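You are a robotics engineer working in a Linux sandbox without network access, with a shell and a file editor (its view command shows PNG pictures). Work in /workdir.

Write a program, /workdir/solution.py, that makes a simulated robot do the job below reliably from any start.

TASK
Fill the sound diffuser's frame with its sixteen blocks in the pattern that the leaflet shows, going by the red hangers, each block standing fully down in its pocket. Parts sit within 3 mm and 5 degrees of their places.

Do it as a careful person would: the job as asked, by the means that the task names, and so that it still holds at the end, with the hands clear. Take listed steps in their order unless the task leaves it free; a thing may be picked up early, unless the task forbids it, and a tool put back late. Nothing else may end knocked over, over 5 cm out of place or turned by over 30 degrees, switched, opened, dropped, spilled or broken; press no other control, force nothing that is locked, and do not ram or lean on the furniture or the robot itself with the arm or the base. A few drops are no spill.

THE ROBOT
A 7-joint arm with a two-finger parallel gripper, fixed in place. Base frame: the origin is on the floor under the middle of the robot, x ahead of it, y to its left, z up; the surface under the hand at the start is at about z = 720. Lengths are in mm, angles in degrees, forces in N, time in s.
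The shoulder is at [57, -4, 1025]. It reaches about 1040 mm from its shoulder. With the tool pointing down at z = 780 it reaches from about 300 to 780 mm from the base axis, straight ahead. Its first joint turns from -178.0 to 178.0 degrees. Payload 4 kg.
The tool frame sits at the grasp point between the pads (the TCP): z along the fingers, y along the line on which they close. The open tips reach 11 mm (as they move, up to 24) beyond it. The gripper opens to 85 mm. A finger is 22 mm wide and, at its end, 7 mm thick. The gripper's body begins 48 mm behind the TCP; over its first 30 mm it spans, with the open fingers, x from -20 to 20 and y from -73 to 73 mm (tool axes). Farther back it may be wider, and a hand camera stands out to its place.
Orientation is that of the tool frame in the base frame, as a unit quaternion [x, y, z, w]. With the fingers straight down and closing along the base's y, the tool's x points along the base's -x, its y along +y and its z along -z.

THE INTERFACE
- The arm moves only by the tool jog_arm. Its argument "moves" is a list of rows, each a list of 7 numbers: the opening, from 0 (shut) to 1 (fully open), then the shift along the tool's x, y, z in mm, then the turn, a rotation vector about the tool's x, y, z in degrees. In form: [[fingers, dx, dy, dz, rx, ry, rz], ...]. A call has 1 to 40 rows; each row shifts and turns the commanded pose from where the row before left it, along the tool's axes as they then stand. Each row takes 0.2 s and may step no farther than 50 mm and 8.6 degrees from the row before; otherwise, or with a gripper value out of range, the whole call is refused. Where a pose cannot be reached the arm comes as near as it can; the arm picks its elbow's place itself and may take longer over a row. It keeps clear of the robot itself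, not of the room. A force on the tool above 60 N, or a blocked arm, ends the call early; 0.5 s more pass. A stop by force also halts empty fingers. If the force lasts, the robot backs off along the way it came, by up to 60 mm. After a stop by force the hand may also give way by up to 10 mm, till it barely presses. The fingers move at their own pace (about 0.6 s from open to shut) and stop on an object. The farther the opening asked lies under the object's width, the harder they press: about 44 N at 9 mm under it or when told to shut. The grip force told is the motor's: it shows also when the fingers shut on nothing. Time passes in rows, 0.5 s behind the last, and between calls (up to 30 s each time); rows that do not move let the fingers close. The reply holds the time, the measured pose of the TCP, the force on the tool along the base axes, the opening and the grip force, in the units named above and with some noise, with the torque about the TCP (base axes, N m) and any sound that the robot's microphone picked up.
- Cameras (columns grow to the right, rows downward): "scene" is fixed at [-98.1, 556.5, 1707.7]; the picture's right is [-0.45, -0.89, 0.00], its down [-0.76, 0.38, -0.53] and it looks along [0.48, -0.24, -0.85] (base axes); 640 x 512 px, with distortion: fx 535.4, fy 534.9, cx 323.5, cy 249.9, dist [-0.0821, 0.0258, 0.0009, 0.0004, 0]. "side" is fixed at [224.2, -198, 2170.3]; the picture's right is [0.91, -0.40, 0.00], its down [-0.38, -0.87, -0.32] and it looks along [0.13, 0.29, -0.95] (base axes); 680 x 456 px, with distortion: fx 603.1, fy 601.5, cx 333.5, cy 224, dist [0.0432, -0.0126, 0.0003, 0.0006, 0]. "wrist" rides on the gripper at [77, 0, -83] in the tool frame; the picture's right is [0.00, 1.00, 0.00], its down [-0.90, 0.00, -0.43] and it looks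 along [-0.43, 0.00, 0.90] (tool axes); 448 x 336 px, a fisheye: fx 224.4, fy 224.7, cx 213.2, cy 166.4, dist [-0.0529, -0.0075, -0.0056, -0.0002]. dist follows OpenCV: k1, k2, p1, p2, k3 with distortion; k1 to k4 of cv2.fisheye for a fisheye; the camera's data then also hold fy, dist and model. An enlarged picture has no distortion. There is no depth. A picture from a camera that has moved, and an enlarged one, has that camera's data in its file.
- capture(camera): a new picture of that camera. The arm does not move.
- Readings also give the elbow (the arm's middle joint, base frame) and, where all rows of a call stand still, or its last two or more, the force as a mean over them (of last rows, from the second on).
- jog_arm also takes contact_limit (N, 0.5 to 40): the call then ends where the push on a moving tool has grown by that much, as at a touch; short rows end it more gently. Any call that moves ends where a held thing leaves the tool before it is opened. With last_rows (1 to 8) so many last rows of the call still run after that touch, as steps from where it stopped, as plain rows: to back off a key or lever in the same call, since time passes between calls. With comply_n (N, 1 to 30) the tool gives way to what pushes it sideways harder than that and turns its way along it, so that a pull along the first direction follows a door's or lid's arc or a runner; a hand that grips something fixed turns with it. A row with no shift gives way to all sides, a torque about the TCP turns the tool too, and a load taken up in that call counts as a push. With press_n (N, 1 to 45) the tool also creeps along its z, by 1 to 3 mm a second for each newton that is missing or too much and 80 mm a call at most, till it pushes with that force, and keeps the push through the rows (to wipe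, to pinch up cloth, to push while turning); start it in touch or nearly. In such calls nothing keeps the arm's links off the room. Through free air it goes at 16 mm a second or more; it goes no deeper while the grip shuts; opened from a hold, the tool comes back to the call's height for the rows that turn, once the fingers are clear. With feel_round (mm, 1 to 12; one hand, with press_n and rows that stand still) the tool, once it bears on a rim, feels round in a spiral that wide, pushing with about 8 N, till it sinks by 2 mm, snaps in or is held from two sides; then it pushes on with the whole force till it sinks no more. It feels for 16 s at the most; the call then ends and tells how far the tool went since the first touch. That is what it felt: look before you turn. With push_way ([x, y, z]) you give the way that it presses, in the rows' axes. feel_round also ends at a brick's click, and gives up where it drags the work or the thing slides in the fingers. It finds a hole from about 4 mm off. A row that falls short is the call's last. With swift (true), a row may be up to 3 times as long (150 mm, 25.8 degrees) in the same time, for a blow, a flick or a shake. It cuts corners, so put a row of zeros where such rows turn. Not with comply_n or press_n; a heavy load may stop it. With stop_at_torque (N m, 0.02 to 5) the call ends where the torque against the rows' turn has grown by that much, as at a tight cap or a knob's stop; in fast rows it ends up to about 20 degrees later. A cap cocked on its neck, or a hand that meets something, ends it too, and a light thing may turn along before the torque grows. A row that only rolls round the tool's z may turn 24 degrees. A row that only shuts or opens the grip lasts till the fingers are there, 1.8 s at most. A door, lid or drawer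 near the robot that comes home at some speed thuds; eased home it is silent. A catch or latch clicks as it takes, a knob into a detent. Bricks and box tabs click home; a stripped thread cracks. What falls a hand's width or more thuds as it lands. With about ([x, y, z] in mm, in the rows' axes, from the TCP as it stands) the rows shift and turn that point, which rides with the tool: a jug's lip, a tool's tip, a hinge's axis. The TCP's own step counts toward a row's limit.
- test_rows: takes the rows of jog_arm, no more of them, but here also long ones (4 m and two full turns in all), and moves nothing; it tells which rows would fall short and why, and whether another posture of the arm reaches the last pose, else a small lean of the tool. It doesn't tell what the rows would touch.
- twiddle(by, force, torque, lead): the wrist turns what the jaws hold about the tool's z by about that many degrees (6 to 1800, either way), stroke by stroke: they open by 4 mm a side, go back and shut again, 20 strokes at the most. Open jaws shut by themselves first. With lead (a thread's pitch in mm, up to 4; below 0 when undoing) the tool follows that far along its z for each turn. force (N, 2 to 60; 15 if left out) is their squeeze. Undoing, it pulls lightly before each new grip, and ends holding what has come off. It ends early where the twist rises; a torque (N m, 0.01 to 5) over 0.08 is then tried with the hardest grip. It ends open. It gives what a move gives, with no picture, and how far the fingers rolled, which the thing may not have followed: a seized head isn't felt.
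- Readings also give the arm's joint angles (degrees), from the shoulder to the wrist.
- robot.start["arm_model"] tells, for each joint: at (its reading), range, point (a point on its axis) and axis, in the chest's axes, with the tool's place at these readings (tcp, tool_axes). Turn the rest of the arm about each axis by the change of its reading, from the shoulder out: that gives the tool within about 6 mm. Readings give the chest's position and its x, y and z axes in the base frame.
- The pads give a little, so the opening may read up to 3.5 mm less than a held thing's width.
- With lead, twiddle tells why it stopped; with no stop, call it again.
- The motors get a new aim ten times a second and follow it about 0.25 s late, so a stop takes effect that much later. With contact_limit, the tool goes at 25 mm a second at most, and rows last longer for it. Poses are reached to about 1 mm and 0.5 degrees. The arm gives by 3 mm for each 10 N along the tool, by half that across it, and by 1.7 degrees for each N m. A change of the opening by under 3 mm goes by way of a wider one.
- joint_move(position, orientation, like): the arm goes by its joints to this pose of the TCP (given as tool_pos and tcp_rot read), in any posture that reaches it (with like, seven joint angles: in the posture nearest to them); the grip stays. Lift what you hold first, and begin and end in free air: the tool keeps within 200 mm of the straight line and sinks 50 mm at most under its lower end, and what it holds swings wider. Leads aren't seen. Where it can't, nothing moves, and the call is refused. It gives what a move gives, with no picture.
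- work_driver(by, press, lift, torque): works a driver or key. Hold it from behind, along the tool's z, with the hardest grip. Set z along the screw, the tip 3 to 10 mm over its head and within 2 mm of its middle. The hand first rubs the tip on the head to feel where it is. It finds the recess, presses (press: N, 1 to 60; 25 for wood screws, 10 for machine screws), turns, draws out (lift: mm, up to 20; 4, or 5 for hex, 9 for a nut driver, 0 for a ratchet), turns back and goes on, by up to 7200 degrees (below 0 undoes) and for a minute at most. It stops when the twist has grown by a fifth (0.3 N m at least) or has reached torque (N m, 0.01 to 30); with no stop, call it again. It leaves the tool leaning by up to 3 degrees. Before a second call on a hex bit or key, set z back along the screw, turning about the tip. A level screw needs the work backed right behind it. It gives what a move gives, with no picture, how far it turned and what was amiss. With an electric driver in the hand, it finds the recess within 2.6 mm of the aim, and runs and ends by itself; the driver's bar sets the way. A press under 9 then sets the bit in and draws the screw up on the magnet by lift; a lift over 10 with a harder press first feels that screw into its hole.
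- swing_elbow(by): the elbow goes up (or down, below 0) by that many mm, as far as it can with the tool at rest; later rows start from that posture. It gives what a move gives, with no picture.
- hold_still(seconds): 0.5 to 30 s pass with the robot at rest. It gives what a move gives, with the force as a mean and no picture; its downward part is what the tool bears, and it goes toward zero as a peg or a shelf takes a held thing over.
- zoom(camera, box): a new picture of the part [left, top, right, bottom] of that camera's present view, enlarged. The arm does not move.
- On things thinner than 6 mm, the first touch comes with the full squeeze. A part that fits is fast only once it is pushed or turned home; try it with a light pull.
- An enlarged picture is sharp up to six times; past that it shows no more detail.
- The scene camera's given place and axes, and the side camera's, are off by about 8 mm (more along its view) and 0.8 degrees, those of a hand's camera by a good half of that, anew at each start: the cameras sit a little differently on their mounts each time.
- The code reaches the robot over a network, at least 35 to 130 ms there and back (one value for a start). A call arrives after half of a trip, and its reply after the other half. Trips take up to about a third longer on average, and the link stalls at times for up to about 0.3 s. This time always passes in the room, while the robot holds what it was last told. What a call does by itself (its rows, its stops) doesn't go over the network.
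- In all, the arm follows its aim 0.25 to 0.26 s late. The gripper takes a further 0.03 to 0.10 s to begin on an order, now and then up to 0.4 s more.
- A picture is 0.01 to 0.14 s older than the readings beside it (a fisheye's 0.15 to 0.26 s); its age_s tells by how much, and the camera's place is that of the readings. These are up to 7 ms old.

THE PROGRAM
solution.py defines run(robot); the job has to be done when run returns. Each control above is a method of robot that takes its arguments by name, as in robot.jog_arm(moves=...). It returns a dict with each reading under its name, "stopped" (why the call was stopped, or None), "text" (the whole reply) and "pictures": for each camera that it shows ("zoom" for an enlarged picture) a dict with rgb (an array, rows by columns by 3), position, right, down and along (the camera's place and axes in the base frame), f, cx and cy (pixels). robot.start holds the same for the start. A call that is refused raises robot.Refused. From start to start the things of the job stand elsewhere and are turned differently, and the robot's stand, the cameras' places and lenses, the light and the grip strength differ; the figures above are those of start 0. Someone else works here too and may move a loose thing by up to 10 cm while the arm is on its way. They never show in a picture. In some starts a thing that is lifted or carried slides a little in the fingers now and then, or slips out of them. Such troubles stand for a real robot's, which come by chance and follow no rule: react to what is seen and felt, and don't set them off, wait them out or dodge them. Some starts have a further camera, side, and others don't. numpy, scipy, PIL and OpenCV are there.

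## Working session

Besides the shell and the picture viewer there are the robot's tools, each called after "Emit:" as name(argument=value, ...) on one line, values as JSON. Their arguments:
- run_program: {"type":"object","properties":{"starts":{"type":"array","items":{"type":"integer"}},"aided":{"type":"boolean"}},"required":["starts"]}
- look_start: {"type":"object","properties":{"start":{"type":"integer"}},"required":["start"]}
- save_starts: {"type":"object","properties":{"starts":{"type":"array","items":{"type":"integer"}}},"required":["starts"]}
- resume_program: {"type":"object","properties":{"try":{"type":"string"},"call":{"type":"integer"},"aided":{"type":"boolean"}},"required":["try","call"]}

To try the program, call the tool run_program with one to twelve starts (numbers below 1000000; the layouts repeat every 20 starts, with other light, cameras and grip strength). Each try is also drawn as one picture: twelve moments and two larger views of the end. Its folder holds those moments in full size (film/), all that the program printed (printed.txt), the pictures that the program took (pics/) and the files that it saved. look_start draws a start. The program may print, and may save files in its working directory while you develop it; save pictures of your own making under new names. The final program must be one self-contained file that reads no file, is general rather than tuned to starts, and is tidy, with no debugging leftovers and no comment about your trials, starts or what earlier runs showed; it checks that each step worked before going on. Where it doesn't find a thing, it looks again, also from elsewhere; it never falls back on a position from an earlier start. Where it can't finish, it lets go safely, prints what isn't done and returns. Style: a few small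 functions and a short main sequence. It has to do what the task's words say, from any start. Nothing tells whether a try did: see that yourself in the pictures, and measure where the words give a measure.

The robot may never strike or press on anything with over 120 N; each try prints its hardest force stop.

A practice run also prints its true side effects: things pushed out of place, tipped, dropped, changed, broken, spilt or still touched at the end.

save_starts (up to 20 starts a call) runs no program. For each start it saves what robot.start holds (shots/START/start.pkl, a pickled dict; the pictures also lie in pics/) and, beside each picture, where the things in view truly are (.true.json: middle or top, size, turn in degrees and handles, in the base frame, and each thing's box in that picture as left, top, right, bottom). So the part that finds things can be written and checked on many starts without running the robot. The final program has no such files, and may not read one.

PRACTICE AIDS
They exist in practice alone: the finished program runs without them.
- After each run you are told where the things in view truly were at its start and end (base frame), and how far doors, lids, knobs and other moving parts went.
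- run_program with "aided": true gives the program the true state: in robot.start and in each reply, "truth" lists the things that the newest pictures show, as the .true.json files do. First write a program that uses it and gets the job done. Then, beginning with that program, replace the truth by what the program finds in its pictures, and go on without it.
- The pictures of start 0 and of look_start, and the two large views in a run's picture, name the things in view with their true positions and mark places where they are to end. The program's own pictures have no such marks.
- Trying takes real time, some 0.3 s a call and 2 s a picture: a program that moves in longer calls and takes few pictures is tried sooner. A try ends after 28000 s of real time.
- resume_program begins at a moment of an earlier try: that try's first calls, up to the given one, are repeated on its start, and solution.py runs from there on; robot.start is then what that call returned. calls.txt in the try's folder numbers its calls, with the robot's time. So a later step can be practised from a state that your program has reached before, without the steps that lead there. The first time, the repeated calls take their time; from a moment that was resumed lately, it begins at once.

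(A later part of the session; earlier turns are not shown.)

```bash
cd /workdir; cat src/c_hand.py src/d_fit.py
```

```text
# ---------------------------------------------------------------- the hand and the arm

FULL_OPENING, RELEASE = 85.0, 49.0
PAD = 11.5  # how far beyond the TCP the pads' middles lie when they hold a block
TOUCH, PUSH = 4.0, 10.0  # N
SURVEY_Z = TABLE_Z + 340
TRAVEL_Z = TABLE_Z + 2 * FRAME_HALF[2] + max(HEIGHT.values()) + 10  # the empty hand keeps above this
CARRY_Z = TABLE_Z + 45  # a block is carried this low where nothing is in its way
DOWN = turned(X * 180)


def tip_reach(opening):
    return float(np.interp(opening, [0, 40, 50, 65, 85], [24.0, 22.5, 20.7, 17.5, 11.0]))


def span(x, y, z):
    low, high = np.sort([x, y, z], axis=1).T
    return Box(pose((low + high) / 2), (high - low) / 2)


def finger_boxes(opening):
    """The two fingers, then their links and the palm, in the tool frame."""
    pad, tip = opening / 2, tip_reach(opening)
    layers = [(11, pad, pad + 7.5, tip - 8, tip), (12, pad, pad + 16, tip - 36, tip - 6),
              (15, pad, pad + 32, tip - 56, tip - 34), (20, 16, min(pad + 40, 74), -115, tip - 54)]
    return [span((-x, x), (side * inner, side * outer), z) for x, inner, outer, *z in layers
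            for side in (-1, 1)] + [span((-20, 20), (-16, 16), (-115, -48))]


def hand_boxes(opening):
    """The fingers, the wrist and the cameras, in the tool frame."""
    return finger_boxes(opening) + [span((-40, 40), (-45, 45), (-150, -72)), span((-47, 47), (-47, 47), (-360, -150)),
                                    span((40, 102), (-18, 18), (-135, -72)), span((40, 88), (-52, 52), (-205, -140)),
                                    span((-60, -35), (-22, 22), (-140, -78))]


def lowest(poses, parts):
    """For each pose of a body made of parts, the height of its lowest point."""
    corners = np.vstack([part.corners() for part in parts])
    return (poses[:, 2, :3] @ corners.T).min(1) + poses[:, 2, 3]


class Arm:
    """The arm, its fingers' opening, the block that they hold (in the tool frame), and the poses that led to trouble."""

    def __init__(self, robot):
        self.robot, self.reading, self.opening, self.held = robot, robot.start, FULL_OPENING, None
        model = robot.start["arm_model"]
        joints = np.vstack([model["point"], model["tcp"]]) + robot.start["chest position"]
        self.shoulder = np.array([*joints[0, :2], joints[1, 2]])
        self.links = norm(np.diff(joints[1::2], axis=0), axis=1)
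        self.spoilt = []
        self.mount = inv(self.tool) @ camera_pose(robot.start["pictures"]["wrist"])

    @property
    def tool(self):
        T = pose(self.reading["tool_pos"])
        T[:3, :3] = Rotation.from_quat(self.reading["tcp_rot"]).as_matrix()
        return T

    @property
    def body(self):
        return hand_boxes(WIDTH) + [self.held] if self.held else hand_boxes(self.opening)

    def wrists(self, poses):
        return poses[:, :3, 3] - self.links[2] * poses[:, :3, 2] - self.shoulder

    def postures(self, poses):
        """The joint angles that give the poses with the elbow up."""
        upper, fore, wrist = self.links[0], self.links[1], self.wrists(poses)
        swing = np.arctan2(wrist[:, 1], wrist[:, 0])
        bend = np.arccos(np.clip((np.sum(wrist ** 2, 1) - upper ** 2 - fore ** 2) / (2 * upper * fore), -1, 1))
        lift = (np.arctan2(norm(wrist[:, :2], axis=1), wrist[:, 2])
                - np.arctan2(fore * np.sin(bend), upper + fore * np.cos(bend)))
        M = Rotation.from_euler("ZY", np.column_stack([swing, lift + bend])).inv().as_matrix() @ poses[:, :3, :3]
        return np.degrees(np.column_stack([swing, lift, 0 * bend, bend, -np.arctan2(M[:, 1, 2], M[:, 0, 2]),
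                                           np.arccos(M[:, 2, 2]), np.arctan2(M[:, 2, 1], M[:, 2, 0])]))

    def ease(self, poses):
        """How many degrees each pose keeps from the joints' limits and from singular postures."""
        q = abs(self.postures(poses)).T
        return np.min([q[3] - 14, 143 - q[3], 150 - q[4], q[5] - 10, 114 - q[5], 165 - q[6]], axis=0)

    def can_follow(self, path):
        return self.ease(path).min() > 0 and abs(np.diff(self.postures(path), axis=0)).max(initial=0) < 45

    def line(self, start, goal, stride=40.0):
        """The poses from start to goal; the hand turns the way that keeps its last joint in range."""
        ends = []
        for T in (start, goal):
            lean = unit(np.cross(-Z, T[:3, 2])) * angle_between(-Z, T[:3, 2])
            bearing = heading(self.wrists(T[None])[0])
            ends.append([*T[:3, 3], *lean, bearing + wrap(heading((turned(-lean) @ T)[:3, 0]) - bearing)])
        way = np.subtract(*ends)
        count = int(max(norm(way[:3]) / stride, (norm(way[3:6]) + abs(way[6])) / 8)) + 2
        steps = np.linspace(*ends, count)
        return pose(steps[:, :3], steps[:, 3:6]) @ turned(np.outer(steps[:, 6], Z)) @ DOWN

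    def within_reach(self, poses):
        """The poses, drawn in towards the shoulder where they are too far."""
        wrist = self.wrists(poses)
        reach = np.sqrt(np.maximum((0.988 * self.links[:2].sum()) ** 2 - wrist[:, 2] ** 2, 0))
        return pose(unit(wrist * [1, 1, 0]) * np.minimum(reach - norm(wrist[:, :2], axis=1), 0)[:, None]) @ poses

    def aloft(self, T, parts, height=TRAVEL_Z):
        """The pose raised till the parts are above the height."""
        return self.within_reach(pose(Z * max(height - lowest(T[None], parts)[0], 0))[None] @ T)[0]

    def skim(self, path, parts, obstacles):
        """The path at the least heights at which the parts pass well clear of the obstacles."""
        own = lowest(path, parts)
        floor = np.maximum(own, TRAVEL_Z)
        if parts[-1].kind:
            floor = np.maximum(np.r_[own[0], 0 * own[1:-1], own[-1]], CARRY_Z)
        lifts = np.arange(0, 135, 12)
        tries = self.within_reach((pose((floor + lifts[:, None] - own)[..., None] * Z) @ path).reshape(-1, 4, 4))
        heights = floor + lifts[clearances(tries, parts, obstacles, 22.0).reshape(len(lifts), -1).argmax(0)]
        return self.within_reach(pose(np.outer(maximum_filter1d(heights, 5) - own, Z)) @ path)

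    def route(self, start, goal, parts, obstacles):
        """A clear way up, across and down, as three paths; None if there is none."""
        room = np.minimum(clearances(np.array([start, goal]), parts, obstacles) - 1.5, 12)
        level = self.line(start, goal, 25)
        inward = -unit((level[:, :3, 3] - self.shoulder) * [1, 1, 0])
        swell = np.sin(np.linspace(0, np.pi, len(level)))[:, None]
        for bow in (0, 70, -70, 140, 220):
            across = self.skim(pose(swell * bow * inward) @ level, parts, obstacles)
            legs = self.line(start, across[0], 20), across, self.line(across[-1], goal, 20)
            if all(self.can_follow(path) and clearances(path, parts, obstacles).min() >= needed
                   for path, needed in zip(legs, (room[0], room.min(), room[1]))):
                return legs
        return None

    def follow(self, path, touch=None):
        """Run through the poses. With touch (N), stop at a contact. Returns whether the arm arrived."""
        rows, guard = [], {"contact_limit": touch} if touch else {}
        slack = 8 + 0.02 * norm(path[-1, :3, 3] - self.tool[:3, 3])
        for step in inv(np.concatenate([[self.tool], path[:-1]])) @ path:
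            count = int(max(norm(step[:3, 3]) / 48, norm(turn_of(step)) / 8.4)) + 1
            rows += [[*step[:3, 3] / count, *turn_of(step) / count]] * count
        rows = np.insert(rows + [[0] * 6] * 2, 0, 0 if self.held else self.opening / FULL_OPENING, axis=1)
        for first in range(0, len(rows), 40):
            self.reading = self.robot.jog_arm(moves=rows[first:first + 40].tolist(), **guard)
            if self.reading["stopped"]:
                break
        if self.held and self.reading["gripper_width"] < 25:
            self.held = None
            raise Trouble("a block has slipped out of the fingers")
        miss = inv(path[-1]) @ self.tool
        return not self.reading["stopped"] and norm(miss[:3, 3]) < slack and norm(turn_of(miss)) < 4

    def move(self, *paths, touch=None):
        if not self.follow(np.concatenate(paths), touch):
            raise Trouble("the arm was stopped on its way" if self.reading["stopped"] else "the arm fell short")

    def settle(self, goal, touch=None):
        """Go straight to the goal, and make up for what the arm misses it by."""
        for _ in range(3):
            miss = inv(goal) @ self.tool
            if norm(miss[:3, 3]) < 0.7 and norm(turn_of(miss)) < 0.3:
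                break
            self.move(self.line(self.tool, goal)[1:], touch=touch)

    def feel_to(self, goal, touch):
        """Go slowly and straight towards the goal; returns how far short of it the tool was stopped."""
        self.follow(self.line(self.tool, goal, 10)[1:], touch)
        return norm(self.tool[:3, 3] - goal[:3, 3])

    def set_fingers(self, opening):
        """Open the fingers to this width, or shut them with 0; returns the width that they reach."""
        self.held, self.opening = None, opening
        self.reading = self.robot.jog_arm(moves=[[opening / FULL_OPENING] + [0] * 6] * 4)
        return self.reading["gripper_width"]

    def swing_to(self, goal):
        """Go to the goal by the joints, into the elbow-up posture; returns whether there was a way."""
        try:
            self.reading = self.robot.joint_move(
                position=goal[:3, 3].tolist(), orientation=Rotation.from_matrix(goal[:3, :3]).as_quat().tolist(),
                like=self.postures(goal[None])[0].tolist())
        except self.robot.Refused:
            return False
        return True

    def station(self, radius, tilt, bearing):
        """A pose high over the table, with the camera outwards."""
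        return pose(self.shoulder * [1, 1, 0], Z * bearing) @ pose((radius, 0, SURVEY_Z), -Y * tilt) @ DOWN

    def unfold(self, bearing):
        """Rise, and take the elbow-up posture high over the table at this bearing."""
        self.follow(self.line(self.tool, self.aloft(self.tool, self.body, SURVEY_Z - 10)))
        if not any(self.swing_to(self.station(radius, 20, bearing + aside))
                   for radius in (420, 500) for aside in (-40, -10, 20, 50)):
            raise Trouble("the arm finds no way out of its posture")

    def straighten(self, bearing):
        """Bring the elbow back up if it has strayed."""
        joints, wanted = self.reading["joint angles"], self.postures(self.tool[None])[0]
        if abs(joints[0] - wanted[0]) > 70 or abs(wanted[6]) > 165:
            self.unfold(bearing)
        elif abs(joints[2]) > 25:
            self.reading = self.robot.swing_elbow(by=150)
# ---------------------------------------------------------------- fitting boxes to pictures

def evidence(view, kind):
    """For each pixel, how far it speaks for (1) or against (-1) a thing of this kind."""
    maps, light = view.maps, view.maps["light"]
    if kind == "frame":
        lined = ramp(cv2.blur(abs(light - cv2.GaussianBlur(light, (0, 0), 2.5)), (13, 13)), 0.02, 0.06)
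        score = ((maps["wood"] + maps["brown"]) * (1.3 * lined - 0.3) - maps["table"]
                 + 0.6 * (maps["cream"] + maps["orange"] + maps["teal"]))
    elif kind == "leaflet":
        printed = ramp(cv2.blur(ramp(abs(light - cv2.blur(light, (7, 7))), 0.04, 0.12), (25, 25)), 0.15, 0.35)
        score = maps["cream"] + 0.4 * printed - maps["table"] * (1 - printed)
    else:
        others = sum(maps[other] for other in HEIGHT if other != kind)
        score = maps[kind] - maps["table"] - maps["wood"] * ramp(light, -0.6, -0.15) - 0.25 * others
    return score * view.clear


def face_patches(half, count=5):
    """Middles, normal axes and areas of patches that tile three faces of a box."""
    steps = (np.arange(count) + 0.5) / count * 2 - 1
    face = np.array([(1.0, a, b) for a in steps for b in steps])
    axes = np.repeat([0, 1, 2], len(face))
    return np.vstack([np.roll(face, k, 1) for k in range(3)]) * half, axes, 4 * half.prod() / half[axes] / len(face)


def coverage(views, images, poses, half, count=5):
    """For each pose of a box, the sum of the images over its silhouettes."""
    patches, axes, areas = face_patches(half, count)
    R, place, total = poses[:, :3, :3], poses[:, None, :3, 3], 0
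    for view, image in zip(views, images):
        eye = (view.eye - place) @ R
        way = abs(eye) - patches
        size = areas * np.maximum(way[:, np.arange(len(axes)), axes], 0) / np.einsum("npi,npi->np", way, way) ** 1.5
        points = (patches * np.sign(eye)) @ R.transpose(0, 2, 1) + place
        total = total + np.sum(size * sample(image, view.project(points)), axis=1)
    return total


def share(views, images, box):
    """The mean of the images over what is in view of the box."""
    seen, whole = (coverage(views, maps, box.T[None], box.half, 7)[0] for maps in (images, [v.clear for v in views]))
    return seen / (whole + 1e-9)


def climb(score, poses, spread, rounds=12, keep=12, brood=10):
    """The best pose that a shrinking random search finds, starting from the given ones."""
    random = np.random.default_rng(len(poses))
    for shrink in np.geomspace(1, 0.08, rounds):
        best = poses[np.argsort(-score(poses))[:keep]]
        steps = random.normal(size=(keep * brood, 6)) * spread * shrink
        poses = np.concatenate([best, nudged(np.repeat(best, brood, 0), steps)])
    return poses[score(poses).argmax()]


def visible_edges(box, view, outline_only):
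    """Points on the edges that face the camera, with their directions and outward normals.

    A block's ends are chamfered; from close by, a chamfer between two faces shows no single line and is left out.
    """
    eye, rows = apply(inv(box.T), view.eye), [np.zeros((0, 9))]
    for k, s, t in itertools.product(range(3), (-1, 1), (-1, 1)):
        along, *sides = np.roll(np.eye(3), -k, 0) * [[1], [s], [t]]
        chamfer, corner = CHAMFER * (box.kind in HEIGHT and k < 2), sum(sides) * box.half
        facing, count = sum((eye - corner) @ side > 0 for side in sides), int(box.half[k] / 2 - 1) + 1
        blurred = chamfer * view.focal[0] > 3.5 * norm(eye - corner)
        if count > 1 and (facing == 1 or facing == 2 and not (outline_only or blurred)):
            normal = unit(np.cross(along, corner - eye))
            normal *= np.sign(normal @ sum(sides) + 1e-9)
            lines = corner - chamfer * np.array(sides)
            middle = lines.mean(0) if facing == 2 else lines[np.argmax(lines @ normal)]
            points = middle + np.outer(np.linspace(-1, 1, count), along) * (box.half[k] - 3)
            ways = np.array([along, normal]) @ box.T[:3, :3].T
            rows.append(np.hstack([apply(box.T, points), np.tile(ways.ravel(), (count, 1))]))
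    return np.vstack(rows)


def match_edges(view, boxes, others, reach, guide=None):
    """Look up to reach mm to either side of the boxes' visible edges for their lines in the picture.

    With a guide image, only outlines where the guide falls off outwards count. Returns the points, the
    normals of the planes through the eye that they were seen in (in pixels per mm), and which were found.
    """
    rows = []
    for box in boxes:
        edges = visible_edges(box, view, guide is not None)
        shown = view.sees(edges[:, :3])
        for other in itertools.chain(boxes, others):
            if other is not box:
                shown &= ~other.hides(view.eye, edges[:, :3] + 0.2 * unit(view.eye - edges[:, :3]))
        rows.append(edges[shown])
    edges = np.vstack(rows)
    points, along, normal = edges[:, :3], edges[:, 3:6], edges[:, 6:9]
    if not len(points):
        return points, normal, np.zeros(0, bool)
    scale = norm(view.project(points + normal) - view.project(points), axis=1)
    reach = max(reach, 2.0 / np.median(scale))
    offsets = np.linspace(-reach, reach, 2 * min(int(reach * np.median(scale) * 2), 50) + 1)
    across = points[:, None] + offsets[:, None] * normal[:, None]
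    profile = np.mean([sample(view.rgb if guide is None else guide, view.project(across + slide * along[:, None]))
                       for slide in (-1.2, 0, 1.2)], axis=0)
    step = offsets[1] - offsets[0]
    slope = np.gradient(profile, axis=1) / (step * scale.reshape((-1,) + (1,) * (profile.ndim - 1)))
    if guide is None:
        slope = norm(slope, axis=2) / (profile.mean((1, 2))[:, None] + 30) * 2
    else:
        slope = -slope
    peaks = (slope[:, 1:-1] >= slope[:, :-2]) & (slope[:, 1:-1] > slope[:, 2:]) & (slope[:, 1:-1] > 0.06)
    best = (peaks * np.sqrt(abs(slope[:, 1:-1])) * np.exp(-(offsets[1:-1] / reach) ** 2)).argmax(1) + 1
    low, mid, high = (slope[np.arange(len(best)), best + k] for k in (-1, 0, 1))
    shift = offsets[best] + step * np.clip(0.5 * (low - high) / np.minimum(low - 2 * mid + high, -1e-6), -1, 1)
    planes = unit(np.cross(along, points + shift[:, None] * normal - view.eye))
    return points, planes * scale[:, None], peaks.any(1)


def robust_step(misses, sigma, width):
    """The step that makes the misses small; sigma tells how large each of its numbers may be expected to be."""
    def residuals(x):
        return np.concatenate([misses(x * sigma), x])
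    return least_squares(residuals, np.zeros(len(sigma)), loss="cauchy", f_scale=width, max_nfev=12).x * sigma


@dataclass
class Fit:
    """A pose, and the share of the edge points in view that agree with it."""
    T: np.ndarray
    support: float


def best_fit(fits, enough=0.75):
    """The first of the fits that has enough support, else the best of them."""
    best = Fit(None, -1.0)
    for fit in fits:
        best = max(best, fit, key=lambda f: f.support)
        if best.support > enough:
            break
    return best


def align(views, parts, T, sigma, reaches, others=(), guides=None):
    """Move a rigid group of parts from pose T till its edges lie on those in the pictures.

    sigma bounds the shifts along and the turns about the group's axes.
    """
    for reach in reaches:
        boxes = [part.at(T @ part.T) for part in parts]
        matches = [match_edges(view, boxes, others, reach, guide)
                   for view, guide in zip(views, guides or [None] * len(views))]
        found = [(apply(inv(T), np.tile(view.eye, (ok.sum(), 1))), apply(inv(T), points[ok]), planes[ok] @ T[:3, :3])
                 for view, (points, planes, ok) in zip(views, matches)]
        eyes, points, planes = (np.vstack(column) for column in zip(*found))
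        count = sum(len(ok) for _, _, ok in matches)
        if len(points) < 8:
            return Fit(T, 0.0)

        def misses(step):
            return np.sum((apply(pose(step[:3], step[3:]), points) - eyes) * planes, axis=1)

        scale = norm(planes, axis=1)
        step = robust_step(misses, np.asarray(sigma, float), max(0.5, reach * np.median(scale) / 4))
        T = T @ pose(step[:3], step[3:])
    return Fit(T, np.sum(abs(misses(step)) < np.maximum(0.8, 0.6 * scale)) / max(count, 20))
```

```bash
cd /workdir; cat src/e_find.py
```

```text
# ---------------------------------------------------------------- finding the table, the leaflet and the frame

LEVEL = np.array([1, 1, 0, 0, 0, 1.0])
CELLS = list(itertools.product(range(4), repeat=2))
RIM = Box(pose((0, 0, FRAME_HALF[2])), FRAME_HALF * [1, 1, 0.001])
SLAB = Box(pose(-Z * 1.5), FRAME_HALF - Z * 1.5)
DIVIDERS = [Box(turned(Z * turn) @ pose((x, 0, 8.75)), np.array([2, 88, 4.75])) for turn in (0, 90) for x in (-PITCH, 0, PITCH)]
HANGERS = [Box(pose((x, -109, 2 - FRAME_HALF[2])), np.array([13.0, 11, 2])) for x in (-49, 49)]
SHEET = Box(pose(Z * 3.5, X * LEAFLET_LEAN) @ pose((0, LEAFLET_HALF[1], 0)), LEAFLET_HALF, "leaflet")
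PLAN = Box(SHEET.T @ pose(PLAN_MIDDLE), FRAME_HALF * [PLAN_SCALE, PLAN_SCALE, 0])
STAND = Box(pose((0, 120, 25)), np.array([LEAFLET_HALF[0], 90, 25]))


def placed(T, parts):
    return [part.at(T @ part.T) for part in parts]


def cell_place(cell):
    """The middle of a pocket, by its column and row, in the frame's axes; the hangers are beside row 0."""
    return np.array([cell[0] - 1.5, cell[1] - 1.5, 0]) * PITCH


def seat(cell, kind):
    """A block fully down in its pocket, in the frame's axes."""
    return block(kind, pose(cell_place(cell) + Z * (FRAME_HALF[2] - POCKET_DEPTH + HEIGHT[kind] / 2)))


def table_box(bare):
    (x, y), (width, depth), angle = cv2.minAreaRect(bare[:, :2].astype(np.float32))
    return Box(pose((x, y, TABLE_Z - 1), Z * angle), np.array([width / 2 + 10, depth / 2 + 10, 1]))


def bare_table(views):
    """The points of a 10 mm grid at which bare table is seen."""
    points = grid((-1300, 1300), (-1300, 1300), 10, TABLE_Z)
    votes = sum(sample(view.maps["table"] * view.clear, view.project(points)) for view in views)
    bare = cv2.morphologyEx((votes > 0.9).astype(np.uint8).reshape(261, 261), cv2.MORPH_OPEN, np.ones((3, 3)))
    count, labels, stats, _ = cv2.connectedComponentsWithStats(bare)
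    if count < 2:
        raise Trouble("the table is not in view")
    large = (labels > 0) & (stats[labels, cv2.CC_STAT_AREA] > 0.08 * stats[1:, cv2.CC_STAT_AREA].max())
    table = table_box(points[large.ravel()])
    return points[(bare.ravel() > 0) & (abs(apply(inv(table.T), points)) <= table.half + 1).all(1)]


def over(table, step):
    """Points all over the table."""
    return apply(table.T, grid((-table.half[0], table.half[0]), (-table.half[1], table.half[1]), step, 1))


def find_leaflet(views, table):
    """The level pose of the middle of the leaflet's lower edge."""
    images = [evidence(view, "leaflet") for view in views]
    places = over(table, 70)[:, None]
    yaws = heading(places)[..., None] * Z + np.outer(np.arange(-150, -20, 20), Z)
    T = climb(lambda P: coverage(views, images, P @ SHEET.T, SHEET.half, 9), pose(places, yaws).reshape(-1, 4, 4),
              LEVEL * [30, 30, 0, 0, 0, 9])
    fits = [align(views, [SHEET, PLAN], T @ pose(X * shift), LEVEL * [20, 20, 0, 0, 0, 4], (12, 7, 4, 3))
            for shift in (-15, 0, 15)]
    fit = max(fits, key=lambda fit: fit.support)
    note('leaflet', T[:3, 3].round(), fit.T[:3, 3].round(), np.round([f.support for f in fits], 2))  # DEV
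    if fit.support < 0.3:
        raise Trouble("the leaflet is not found")
    return fit.T


def read_plan(view, leaflet):
    """The kind of block that the leaflet's view from above shows in each cell."""
    ring = np.vstack([apply(turned(Z * turn), grid((-1, 1), (1, 1), 0.1, 0)) for turn in (0, 90, 180, 270)])
    points = np.vstack([ring * size * FRAME_HALF[0] * PLAN_SCALE for size in (0.93, 0.97, 1.04, 1.08)])
    light = tints(view.rgb)[2]

    def contrast(poses):
        seen = sample(light, view.project(points @ poses[:, :3, :3].transpose(0, 2, 1) + poses[:, None, :3, 3]))
        inside, outside = np.split(seen, 2, axis=1)
        return np.mean(np.minimum(outside - inside, 0.6), axis=1)

    poses = leaflet @ PLAN.T @ pose(grid((-30, 30), (-30, 30), 3, 0))
    T = climb(contrast, poses, np.array([3, 3, 3, 1.5, 1.5, 1.5]), rounds=20)

    def colour(middle, half):
        patch = (middle + grid((-half, half), (-half, half), 2, 0)) * PLAN_SCALE
        return np.median(sample(view.rgb, view.project(apply(T, patch))), axis=0)

    redness = [min(tints(colour(apply(turned(Z * turn), hanger.middle * [1, 1, 0]), 5))[0] for hanger in HANGERS)
               for turn in (0, 90, 180, 270)]
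    margins = [contrast(T[None])[0] - 0.25, max(redness) - sorted(redness)[-2]]
    T = T @ turned(Z * 90 * np.argmax(redness))
    red, blue, light = tints(np.array([colour(cell_place(cell), 10) for cell in CELLS]))
    plan, left = {}, list(range(len(CELLS)))
    for kind, trait in (("teal", -red), ("cream", light), ("orange", red + light)):
        left.sort(key=lambda k: -trait[k])
        margins.append(trait[left[3]] - trait[left[4]])
        plan.update({CELLS[k]: kind for k in left[:4]})
        left = left[4:]
    if min(margins) < 0.15:
        raise Trouble("the leaflet's plan is not legible")
    return {**plan, **{CELLS[k]: "brown" for k in left}}


def without(views, images, boxes, table, margin):
    """The images, with nothing speaking for a thing in the boxes' outlines or off the table."""
    return [np.minimum(image, view.outline([table]) * (1 - view.outline(boxes, margin)))
            for view, image in zip(views, images)]


def find_frame(views, table, leaflet, contents):
    """The rough pose of the frame with these blocks in it; that of an empty one holds up to quarter turns."""
    def images(kind):
        return without(views, [evidence(view, kind) for view in views], placed(leaflet, [SHEET, STAND]), table, 5)

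    maps = {kind: images(kind) for kind in {"frame", *(box.kind for box in contents)}}

    def score(poses):
        return coverage(views, maps["frame"], poses, FRAME_HALF, 9) + sum(
            3 * coverage(views, maps[box.kind], poses @ box.T, box.half, 2) for box in contents)

    places = over(table, 30) + Z * FRAME_HALF[2]
    places = places[np.argsort(-coverage(views, maps["frame"], pose(places), FRAME_HALF, 9))[:80]]
    poses = pose(places[:, None], np.outer(np.arange(0, 360, 15), Z)).reshape(-1, 4, 4)
    return climb(score, poses, LEVEL * [12, 12, 0, 0, 0, 7], keep=20)


def fit_camera(close, wide, frame, reaches):
    """The hand camera's error on its mount and the frame's pose that suit the pictures, and their support."""
    error, sigma = np.eye(4), np.array([10, 10, 10, 1, 1, 1, 20, 20, 0, 0, 0, 10])
    for reach in reaches:
        found, count = [], 0
        for view in close + wide * (reach < 5):
            view.T = view.stated @ error
            if reach > 5:
                guide = cv2.GaussianBlur(1 - view.maps["table"], (0, 0), 1)
                points, planes, ok = match_edges(view, [Box(frame, FRAME_HALF)], (), reach, guide)
            else:
                points, planes, ok = match_edges(view, placed(frame, [RIM]), (), reach)
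            found.append((inv(view.T) @ frame, apply(inv(frame), points[ok]), planes[ok] @ view.T[:3, :3]))
            count += len(ok)

        def misses(step):
            back, on = inv(pose(step[:3], step[3:6])), pose(step[6:9], step[9:])
            return np.concatenate([np.sum(apply(back @ T @ on, points) * planes, 1) for T, points, planes in found])

        step = robust_step(misses, sigma, max(0.5, reach / 4))
        error, frame = error @ pose(step[:3], step[3:6]), frame @ pose(step[6:9], step[9:])
    return error, Fit(frame, np.sum(abs(misses(step)) < 0.8) / max(count, 600))


def calibrate(close, wide, frame):
    """The hand camera's error on its mount, and the frame's pose, from pictures of the frame from many sides."""
    reaches = (25, 14, 9, 7, 4, 2.5, 1.5, 1.5)
    error, fit = max((fit_camera(close, wide, frame, reaches[k:]) for k in range(3)), key=lambda pair: pair[1].support)
    note('calibration', round(fit.support, 2))  # DEV
    if fit.support < 0.75:
        raise Trouble("the pictures of the frame do not agree")
    return error, fit.T


def turn_to_hangers(views, frame):
    """The frame's pose turned so that the hangers lie on its -y side."""
    poses = frame @ turned(np.outer([0, 90, 180, 270], Z))
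    images = [view.maps["hanger"] * view.clear for view in views]
    red = sum(coverage(views, images, poses @ hanger.T, hanger.half) for hanger in HANGERS)
    if red.max() <= 3 * np.sort(red)[-2] + 5e-4:
        raise Trouble("the hangers are not seen")
    return poses[red.argmax()]


# ---------------------------------------------------------------- finding the blocks

def upper_side(T):
    """The axis of a block with pose T that points up the most."""
    k = abs(T[2, :3]).argmax()
    return np.eye(3)[k] * np.sign(T[2, k])


def foot(poses, half):
    return poses[..., 2, 3] - abs(poses[..., 2, :3]) @ half


def rested(poses, half, ceiling):
    """The poses moved up or down so that a box's lowest corner lies between the table and the ceiling."""
    low = foot(poses, half)
    return pose(np.outer(np.clip(low, TABLE_Z, ceiling) - low, Z)) @ poses


def laid_flat(box, lean, height):
    """The block's pose flat on the table or a board, if it is within that lean and height of it; else None."""
    up = box.T[:3, :3] @ upper_side(box.T)
    T = nudged(box.T, np.r_[0, 0, 0, unit(np.cross(up, Z)) * angle_between(up, Z)])
    drop = min((level - foot(T, box.half) for level in (TABLE_Z, TABLE_Z + BOARD)), key=abs)
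    return pose(Z * drop) @ T if angle_between(up, Z) < lean and abs(drop) < height else None


def fit_edges(views, box, others, reaches):
    """The block's best fit to the edges near it; it counts as resting flat unless they speak against that."""
    parts = [box.at(np.eye(4))]
    free = align(views, parts, box.T, [3, 3, 3, 5, 5, 5], reaches, others)
    T = laid_flat(box.at(free.T), 8, 4.5)
    if T is None:
        return free
    up = abs(upper_side(T))
    flat = align(views, parts, T, np.r_[3 - 3 * up, 5 * up], reaches[1:], others)
    return flat if flat.support > free.support - 0.06 else free


def fit_block(views, images, kind, seed, others, level):
    """The block that best explains what is seen round the seed, and how well it does.

    Upright and lying blocks are tried, from flat ones that rest no higher than the level to ones that lean anyhow.
    """
    half, random = block(kind, None).half, np.random.default_rng(0)
    shown = sorted((k for k, view in enumerate(views) if view.sees(seed[None])[0]),
                   key=lambda k: norm(views[k].eye - seed))[:6]
    views, images, fits = [views[k] for k in shown], [images[k] for k in shown], [(None, 0.0)]
    for (sway, ceiling, doubt), lean in itertools.product(((0, level, 0), (9, level, 0.08), (30, TRAVEL_Z, 0.17)), (0, 90)):
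        if len(views) < 2 or fits[-1][1] > 1.42:
            break
        turns = turned(np.outer(random.uniform(0, 180, 200), Z) + random.normal(size=(200, 3)) * sway)
        poses = rested(pose(seed + random.normal(size=(200, 3)) * 14) @ turns @ turned(X * lean), half, ceiling)
        T = climb(lambda P: coverage(views, images, rested(P, half, ceiling), half, 4), poses,
                  np.array([6, 6, 4, min(sway, 8), min(sway, 8), 10.0]), rounds=9, keep=8)
        fit = fit_edges(views, block(kind, rested(T[None], half, ceiling)[0]), others, (4, 3, 2))
        box = block(kind, fit.T)
        if distance(box, others) > -6 and foot(box.T, half) > TABLE_Z - 5:
            fits.append((box, min(share(views, images, box), 0.6) + fit.support - doubt - 0.08 * (lean > 0)))
    return max(fits, key=lambda fit: fit[1])


def find_blocks(views, table, leaflet, frame, seated):
    """The blocks besides the seated ones, and the places where a block is only half made out, likeliest first."""
    places = (over(table, 12) + np.outer([18, 31, 42, 58, 75, 95, 120, 145], Z)[:, None]).reshape(-1, 3)
    pixels = [view.project(places) for view in views]
    weights = [(450 / norm(places - view.eye, axis=1)) ** 2 for view in views]
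    total = sum(w * sample(view.clear, uv) for view, uv, w in zip(views, pixels, weights)) + 0.7
    on_frame = (abs(apply(inv(frame), places))[:, :2] < FRAME_HALF[0] + 10).all(1)
    floor = Box(frame @ pose(-Z * POCKET_DEPTH / 2), FRAME_HALF - Z * POCKET_DEPTH / 2)
    paper, found, doubts = placed(leaflet, [SHEET]), [], []

    def known(kind):
        return [box for box in seated + found if box.kind == kind]

    for (region, level), kind in itertools.product(((~on_frame, TABLE_Z + BOARD), (on_frame, TRAVEL_Z)),
                                                   ("teal", "orange", "brown", "cream")):
        plain, untried = [evidence(view, kind) for view in views], region.copy()
        for _ in range(9):
            if len(known(kind)) >= 4:
                break
            images = without(views, plain, paper + known(kind), table, 2)
            votes = untried / total * sum(w * sample(cv2.GaussianBlur(image, (0, 0), 2), uv)
                                          for image, uv, w in zip(images, pixels, weights))
            if votes.max() < 0.12:
                break
            seed = places[votes.argmax()]
            untried &= norm((places - seed) * [1, 1, 0.5], axis=1) > 25
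            box, quality = fit_block(views, images, kind, seed, seated + found + [floor], level)
            if quality > 0.8:
                found.append(box)
            if quality < 1.1:
                doubts.append((quality + votes.max(), quality > 0.8, kind, seed))
            note(kind, seed.round(), votes.max().round(2), box and box.middle.round(), np.round(quality, 2))  # DEV
    for box in found:
        box.T = fit_edges(views, box, [other for other in seated + found if other is not box], (3, 2, 2)).T
    doubts.sort(key=lambda doubt: -doubt[0])
    return found, [seed for _, accepted, kind, seed in doubts if accepted or len(known(kind)) < 4]
```

```bash
cd /workdir; cat src/f_plan.py
```

```text
# ---------------------------------------------------------------- planning grasps

STANDOFF, GRIP_DEPTH = 65.0, 21.0


@dataclass
class Grasp:
    """How to take a block. With a goal, the tool sets it down there; without, it can go into a pocket."""
    box: Box
    tool: np.ndarray
    opening: float
    held: Box
    cost: float
    goal: np.ndarray = None

    @property
    def standoff(self):
        return self.tool @ pose(-Z * STANDOFF)


@dataclass
class Spot:
    """A place for a block, with the radius of the bare table round it."""
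    place: np.ndarray
    radius: float
    cost: float


def grips(kind):
    """Tool poses round a block, in its frame, with their slants from its long axis and how weakly they hold it."""
    top = HEIGHT[kind] / 2
    holds = [(0, 0, top + 11 - min(GRIP_DEPTH, top))]
    holds += itertools.product(range(15, 91, 15), (0, 8), np.r_[top - 4, np.arange(top - 12, -1, -13)])
    slant, out, up = np.array(holds).T
    G = pose(np.outer(out, X) + np.outer(up, Z), np.outer(slant, Y)) @ DOWN @ pose(-Z * PAD)
    G = np.concatenate([G, G @ turned(Z * 180)])
    G = np.concatenate([end @ turned(Z * quarter) @ G for end in (np.eye(4), DOWN) for quarter in (0, 90, 180, 270)])
    return G, np.tile(slant, 16), np.tile((slant > 0) * (0.8 * (up > top - 8) + out / 20 + up / 100), 16)


def tilt_of(poses):
    return angle_between(poses[:, :3, 2], -Z)


def awkwardness(arm, poses):
    """Small where the tool points down, the arm is at ease, and nothing has gone wrong before."""
    again = sum((norm(poses[:, :3, 3] - T[:3, 3], axis=1) < 15) & (norm(turn_of(inv(T) @ poses), axis=1) < 12)
                for T in arm.spoilt)
    return tilt_of(poses) / 30 + 1.5 * ramp(arm.ease(poses), 25, 0) + abs(arm.postures(poses)[:, 6]) / 180 + again


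def grasps(arm, box, obstacles, twist=np.zeros(3)):
    """The clear ways to take the block, best first. With a twist, the fingers turn it by that as they shut."""
    G, slant, weak = grips(box.kind)
    tools = nudged(box.T, np.r_[0, 0, 0, twist]) @ G
    floor = TABLE_Z + BOARD + 2
    usable = ((tilt_of(tools) < 80) & (arm.ease(tools) > 0) & (arm.ease(tools @ pose(-Z * STANDOFF)) > 0)
              & (lowest(tools, hand_boxes(WIDTH)) > floor))
    G, slant, weak, tools, found = G[usable], slant[usable], weak[usable], tools[usable], []
    for opening in np.array([58.0, 48.0]) + 0.7 * norm(twist) if len(G) else ():
        hand, ways = hand_boxes(opening), [tools @ pose(-Z * back) for back in np.linspace(0, STANDOFF, 4)]
        room = np.min([clearances(way, hand, obstacles) for way in ways], axis=0)
        room = np.minimum(room, clearances(tools, hand_boxes(WIDTH), obstacles))
        free = (room > 2) & (clearances(tools, hand, [box]) > 2) & (lowest(tools, hand) > floor)
        cost = awkwardness(arm, tools) + 3 * ramp(room, 15, 0) ** 2 + 0.7 * (opening < 50) + norm(twist) / 10 + weak
        found += [(slant[k], Grasp(box, tools[k], opening, box.at(inv(G[k])), cost[k])) for k in np.nonzero(free)[0]]
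    return sorted(found, key=lambda pair: pair[1].cost)


def free_spots(arm, bare, obstacles):
    """Places on the bare table with room round them, handy ones away from its edges first."""
    table, far = table_box(bare), norm(bare[:, :2] - arm.shoulder[:2], axis=1)
    places = bare[(far > 310) & (far < 640) & (bare[:, :2] % 20 == 0).all(1)]
    around = grid((-800, 800), (-800, 800), 10, TABLE_Z)
    radius = cKDTree(around[cKDTree(bare).query(around)[0] > 1]).query(places)[0]
    room = clearances(pose(places + 50 * Z), [span((-1, 1), (-1, 1), (-50, 50))], obstacles, 100.0)
    edge = (table.half - abs(apply(inv(table.T), places)))[:, :2].min(1)
    cost = ((100 - room) / 30 + abs(norm(places[:, :2] - arm.shoulder[:2], axis=1) - 490) / 180
            + 1.5 * ramp(edge, 220, 60) + 0.5 * ramp(radius, 75, 45))
    spots = {}
    for k in np.argsort(cost):
        if radius[k] > 45 and room[k] > 55:
            spots.setdefault(tuple(places[k] // 80), Spot(places[k], radius[k], cost[k]))
    return list(spots.values())


def set_down_poses(arm, held, upward, origin, spots, obstacles):
    """Tool poses that rest the held block on the spots, its axis upward pointing up, with their costs; best first."""
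    spots = [spot for spot in spots if spot.radius > norm(held.half * (1 - abs(upward))) + 10]
    if not spots:
        return []
    lean = unit(np.cross(upward, Z) + 1e-6 * X) * angle_between(upward, Z)
    places = np.array([spot.place for spot in spots]) + Z * (held.half @ abs(upward))
    costs = np.repeat([spot.cost for spot in spots] + norm(places - origin, axis=1) / 400, 18)
    rests = pose(places[:, None], np.outer(np.arange(0, 360, 20), Z)).reshape(-1, 4, 4) @ turned(lean)
    tools, hand = rests @ inv(held.T), hand_boxes(58.0)
    usable = ((arm.ease(tools) > 4) & (arm.ease(tools @ pose(-Z * STANDOFF)) > 0) & (tilt_of(tools) < 92)
              & (lowest(tools, hand) > TABLE_Z + 4) & (lowest(tools, hand[6:]) > TABLE_Z + BOARD + 5))
    if not usable.any():
        return []
    tools, rests = tools[usable], rests[usable]
    radial = abs(np.sum(rests[:, :3, 2] * unit(rests[:, :3, 3] * [1, 1, 0]), axis=1))
    room = np.minimum(clearances(tools, hand, obstacles), clearances(tools @ pose(-Z * STANDOFF), hand, obstacles))
    costs = costs[usable] + awkwardness(arm, tools) + 2 * radial + 3 * ramp(room, 30, 0) ** 2
    return [(tools[k], costs[k]) for k in np.argsort(costs) if room[k] > 8]


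def upper_end(held):
    """The end of a held block that is turned towards the hand."""
    return Z * np.sign(-held.T[2, 2] + 0.01 * inv(held.T)[2, 3] / held.half[2])


def workable(arm, grasp, obstacles):
    """Whether the hand gets to the block from where it is, and away with it."""
    loaded = hand_boxes(WIDTH) + [grasp.held]
    goal = arm.aloft(grasp.tool, loaded) if grasp.goal is None else grasp.goal
    return (arm.route(arm.tool, grasp.standoff, hand_boxes(grasp.opening), obstacles + [grasp.box]) is not None
            and arm.route(grasp.tool, goal, loaded, obstacles) is not None)


def plan_from_top(arm, box, obstacles):
    """A grasp by the block's end, with which it can go into a pocket; None if there is none."""
    ways = [grasp for slant, grasp in grasps(arm, box, obstacles) if slant == 0 and tilt_of(grasp.tool[None]) < 50]
    return next((grasp for grasp in ways if workable(arm, grasp, obstacles)), None)


def plan_move(arm, box, obstacles, spots, upright, twists=(np.zeros(3),)):
    """A grasp and a free spot to set the block down on, upright or else on the side that it rests on."""
    ways = sorted((grasp for twist in twists for _, grasp in grasps(arm, box, obstacles, twist)), key=lambda g: g.cost)
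    plans, rests = [], {}
    for grasp in ways[:150]:
        upward = upper_end(grasp.held) if upright else upper_side(box.T)
        key = tuple(np.r_[grasp.held.T[:3, :3] @ upward * 100, grasp.held.middle, abs(upward[2])].round())
        if key not in rests:
            rests[key] = set_down_poses(arm, grasp.held, upward, box.middle, spots, obstacles)
        plans += [replace(grasp, goal=goal, cost=grasp.cost + cost) for goal, cost in rests[key][:3]]
    plans.sort(key=lambda plan: plan.cost)
    return next((plan for plan in plans[:40] if workable(arm, plan, obstacles)), None)


def plan_next(arm, kind, wanted, loose, fixed, bare):
    """The next grasp: of one of the wanted blocks, else of a block that is in the way of one; None if there is none.

    Only a block of the given kind may be taken for a pocket; others are taken to be set down on the table.
    """
    def others(*boxes):
        return [box for box in loose + fixed if box not in boxes]

    def plans():
        yield from (plan_from_top(arm, box, others(box)) for box in wanted if box.kind == kind)
        spots = free_spots(arm, bare, others())
        for upright, box in itertools.product((True, False), wanted):
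            yield plan_move(arm, box, others(box), spots, upright)
        for box in wanted:
            near = sorted((b for b in loose if b is not box and norm(b.middle - box.middle) < 220),
                          key=lambda b: (not grasps(arm, box, others(box, b)), norm(b.middle - box.middle)))
            away = [spot for spot in spots if norm(spot.place - box.middle) > 200]
            if grasps(arm, box, others(box, *near)):
                for blocker, upright in itertools.product(near, (True, False)):
                    yield plan_move(arm, blocker, others(blocker), away, upright)
        for box in wanted:
            twists = [axis * angle for axis in (box.T[:3, 2], Z) for angle in (-24, -12, 12, 24)]
            yield plan_move(arm, box, others(box), spots, False, twists)

    return next(filter(None, plans()), None)
```

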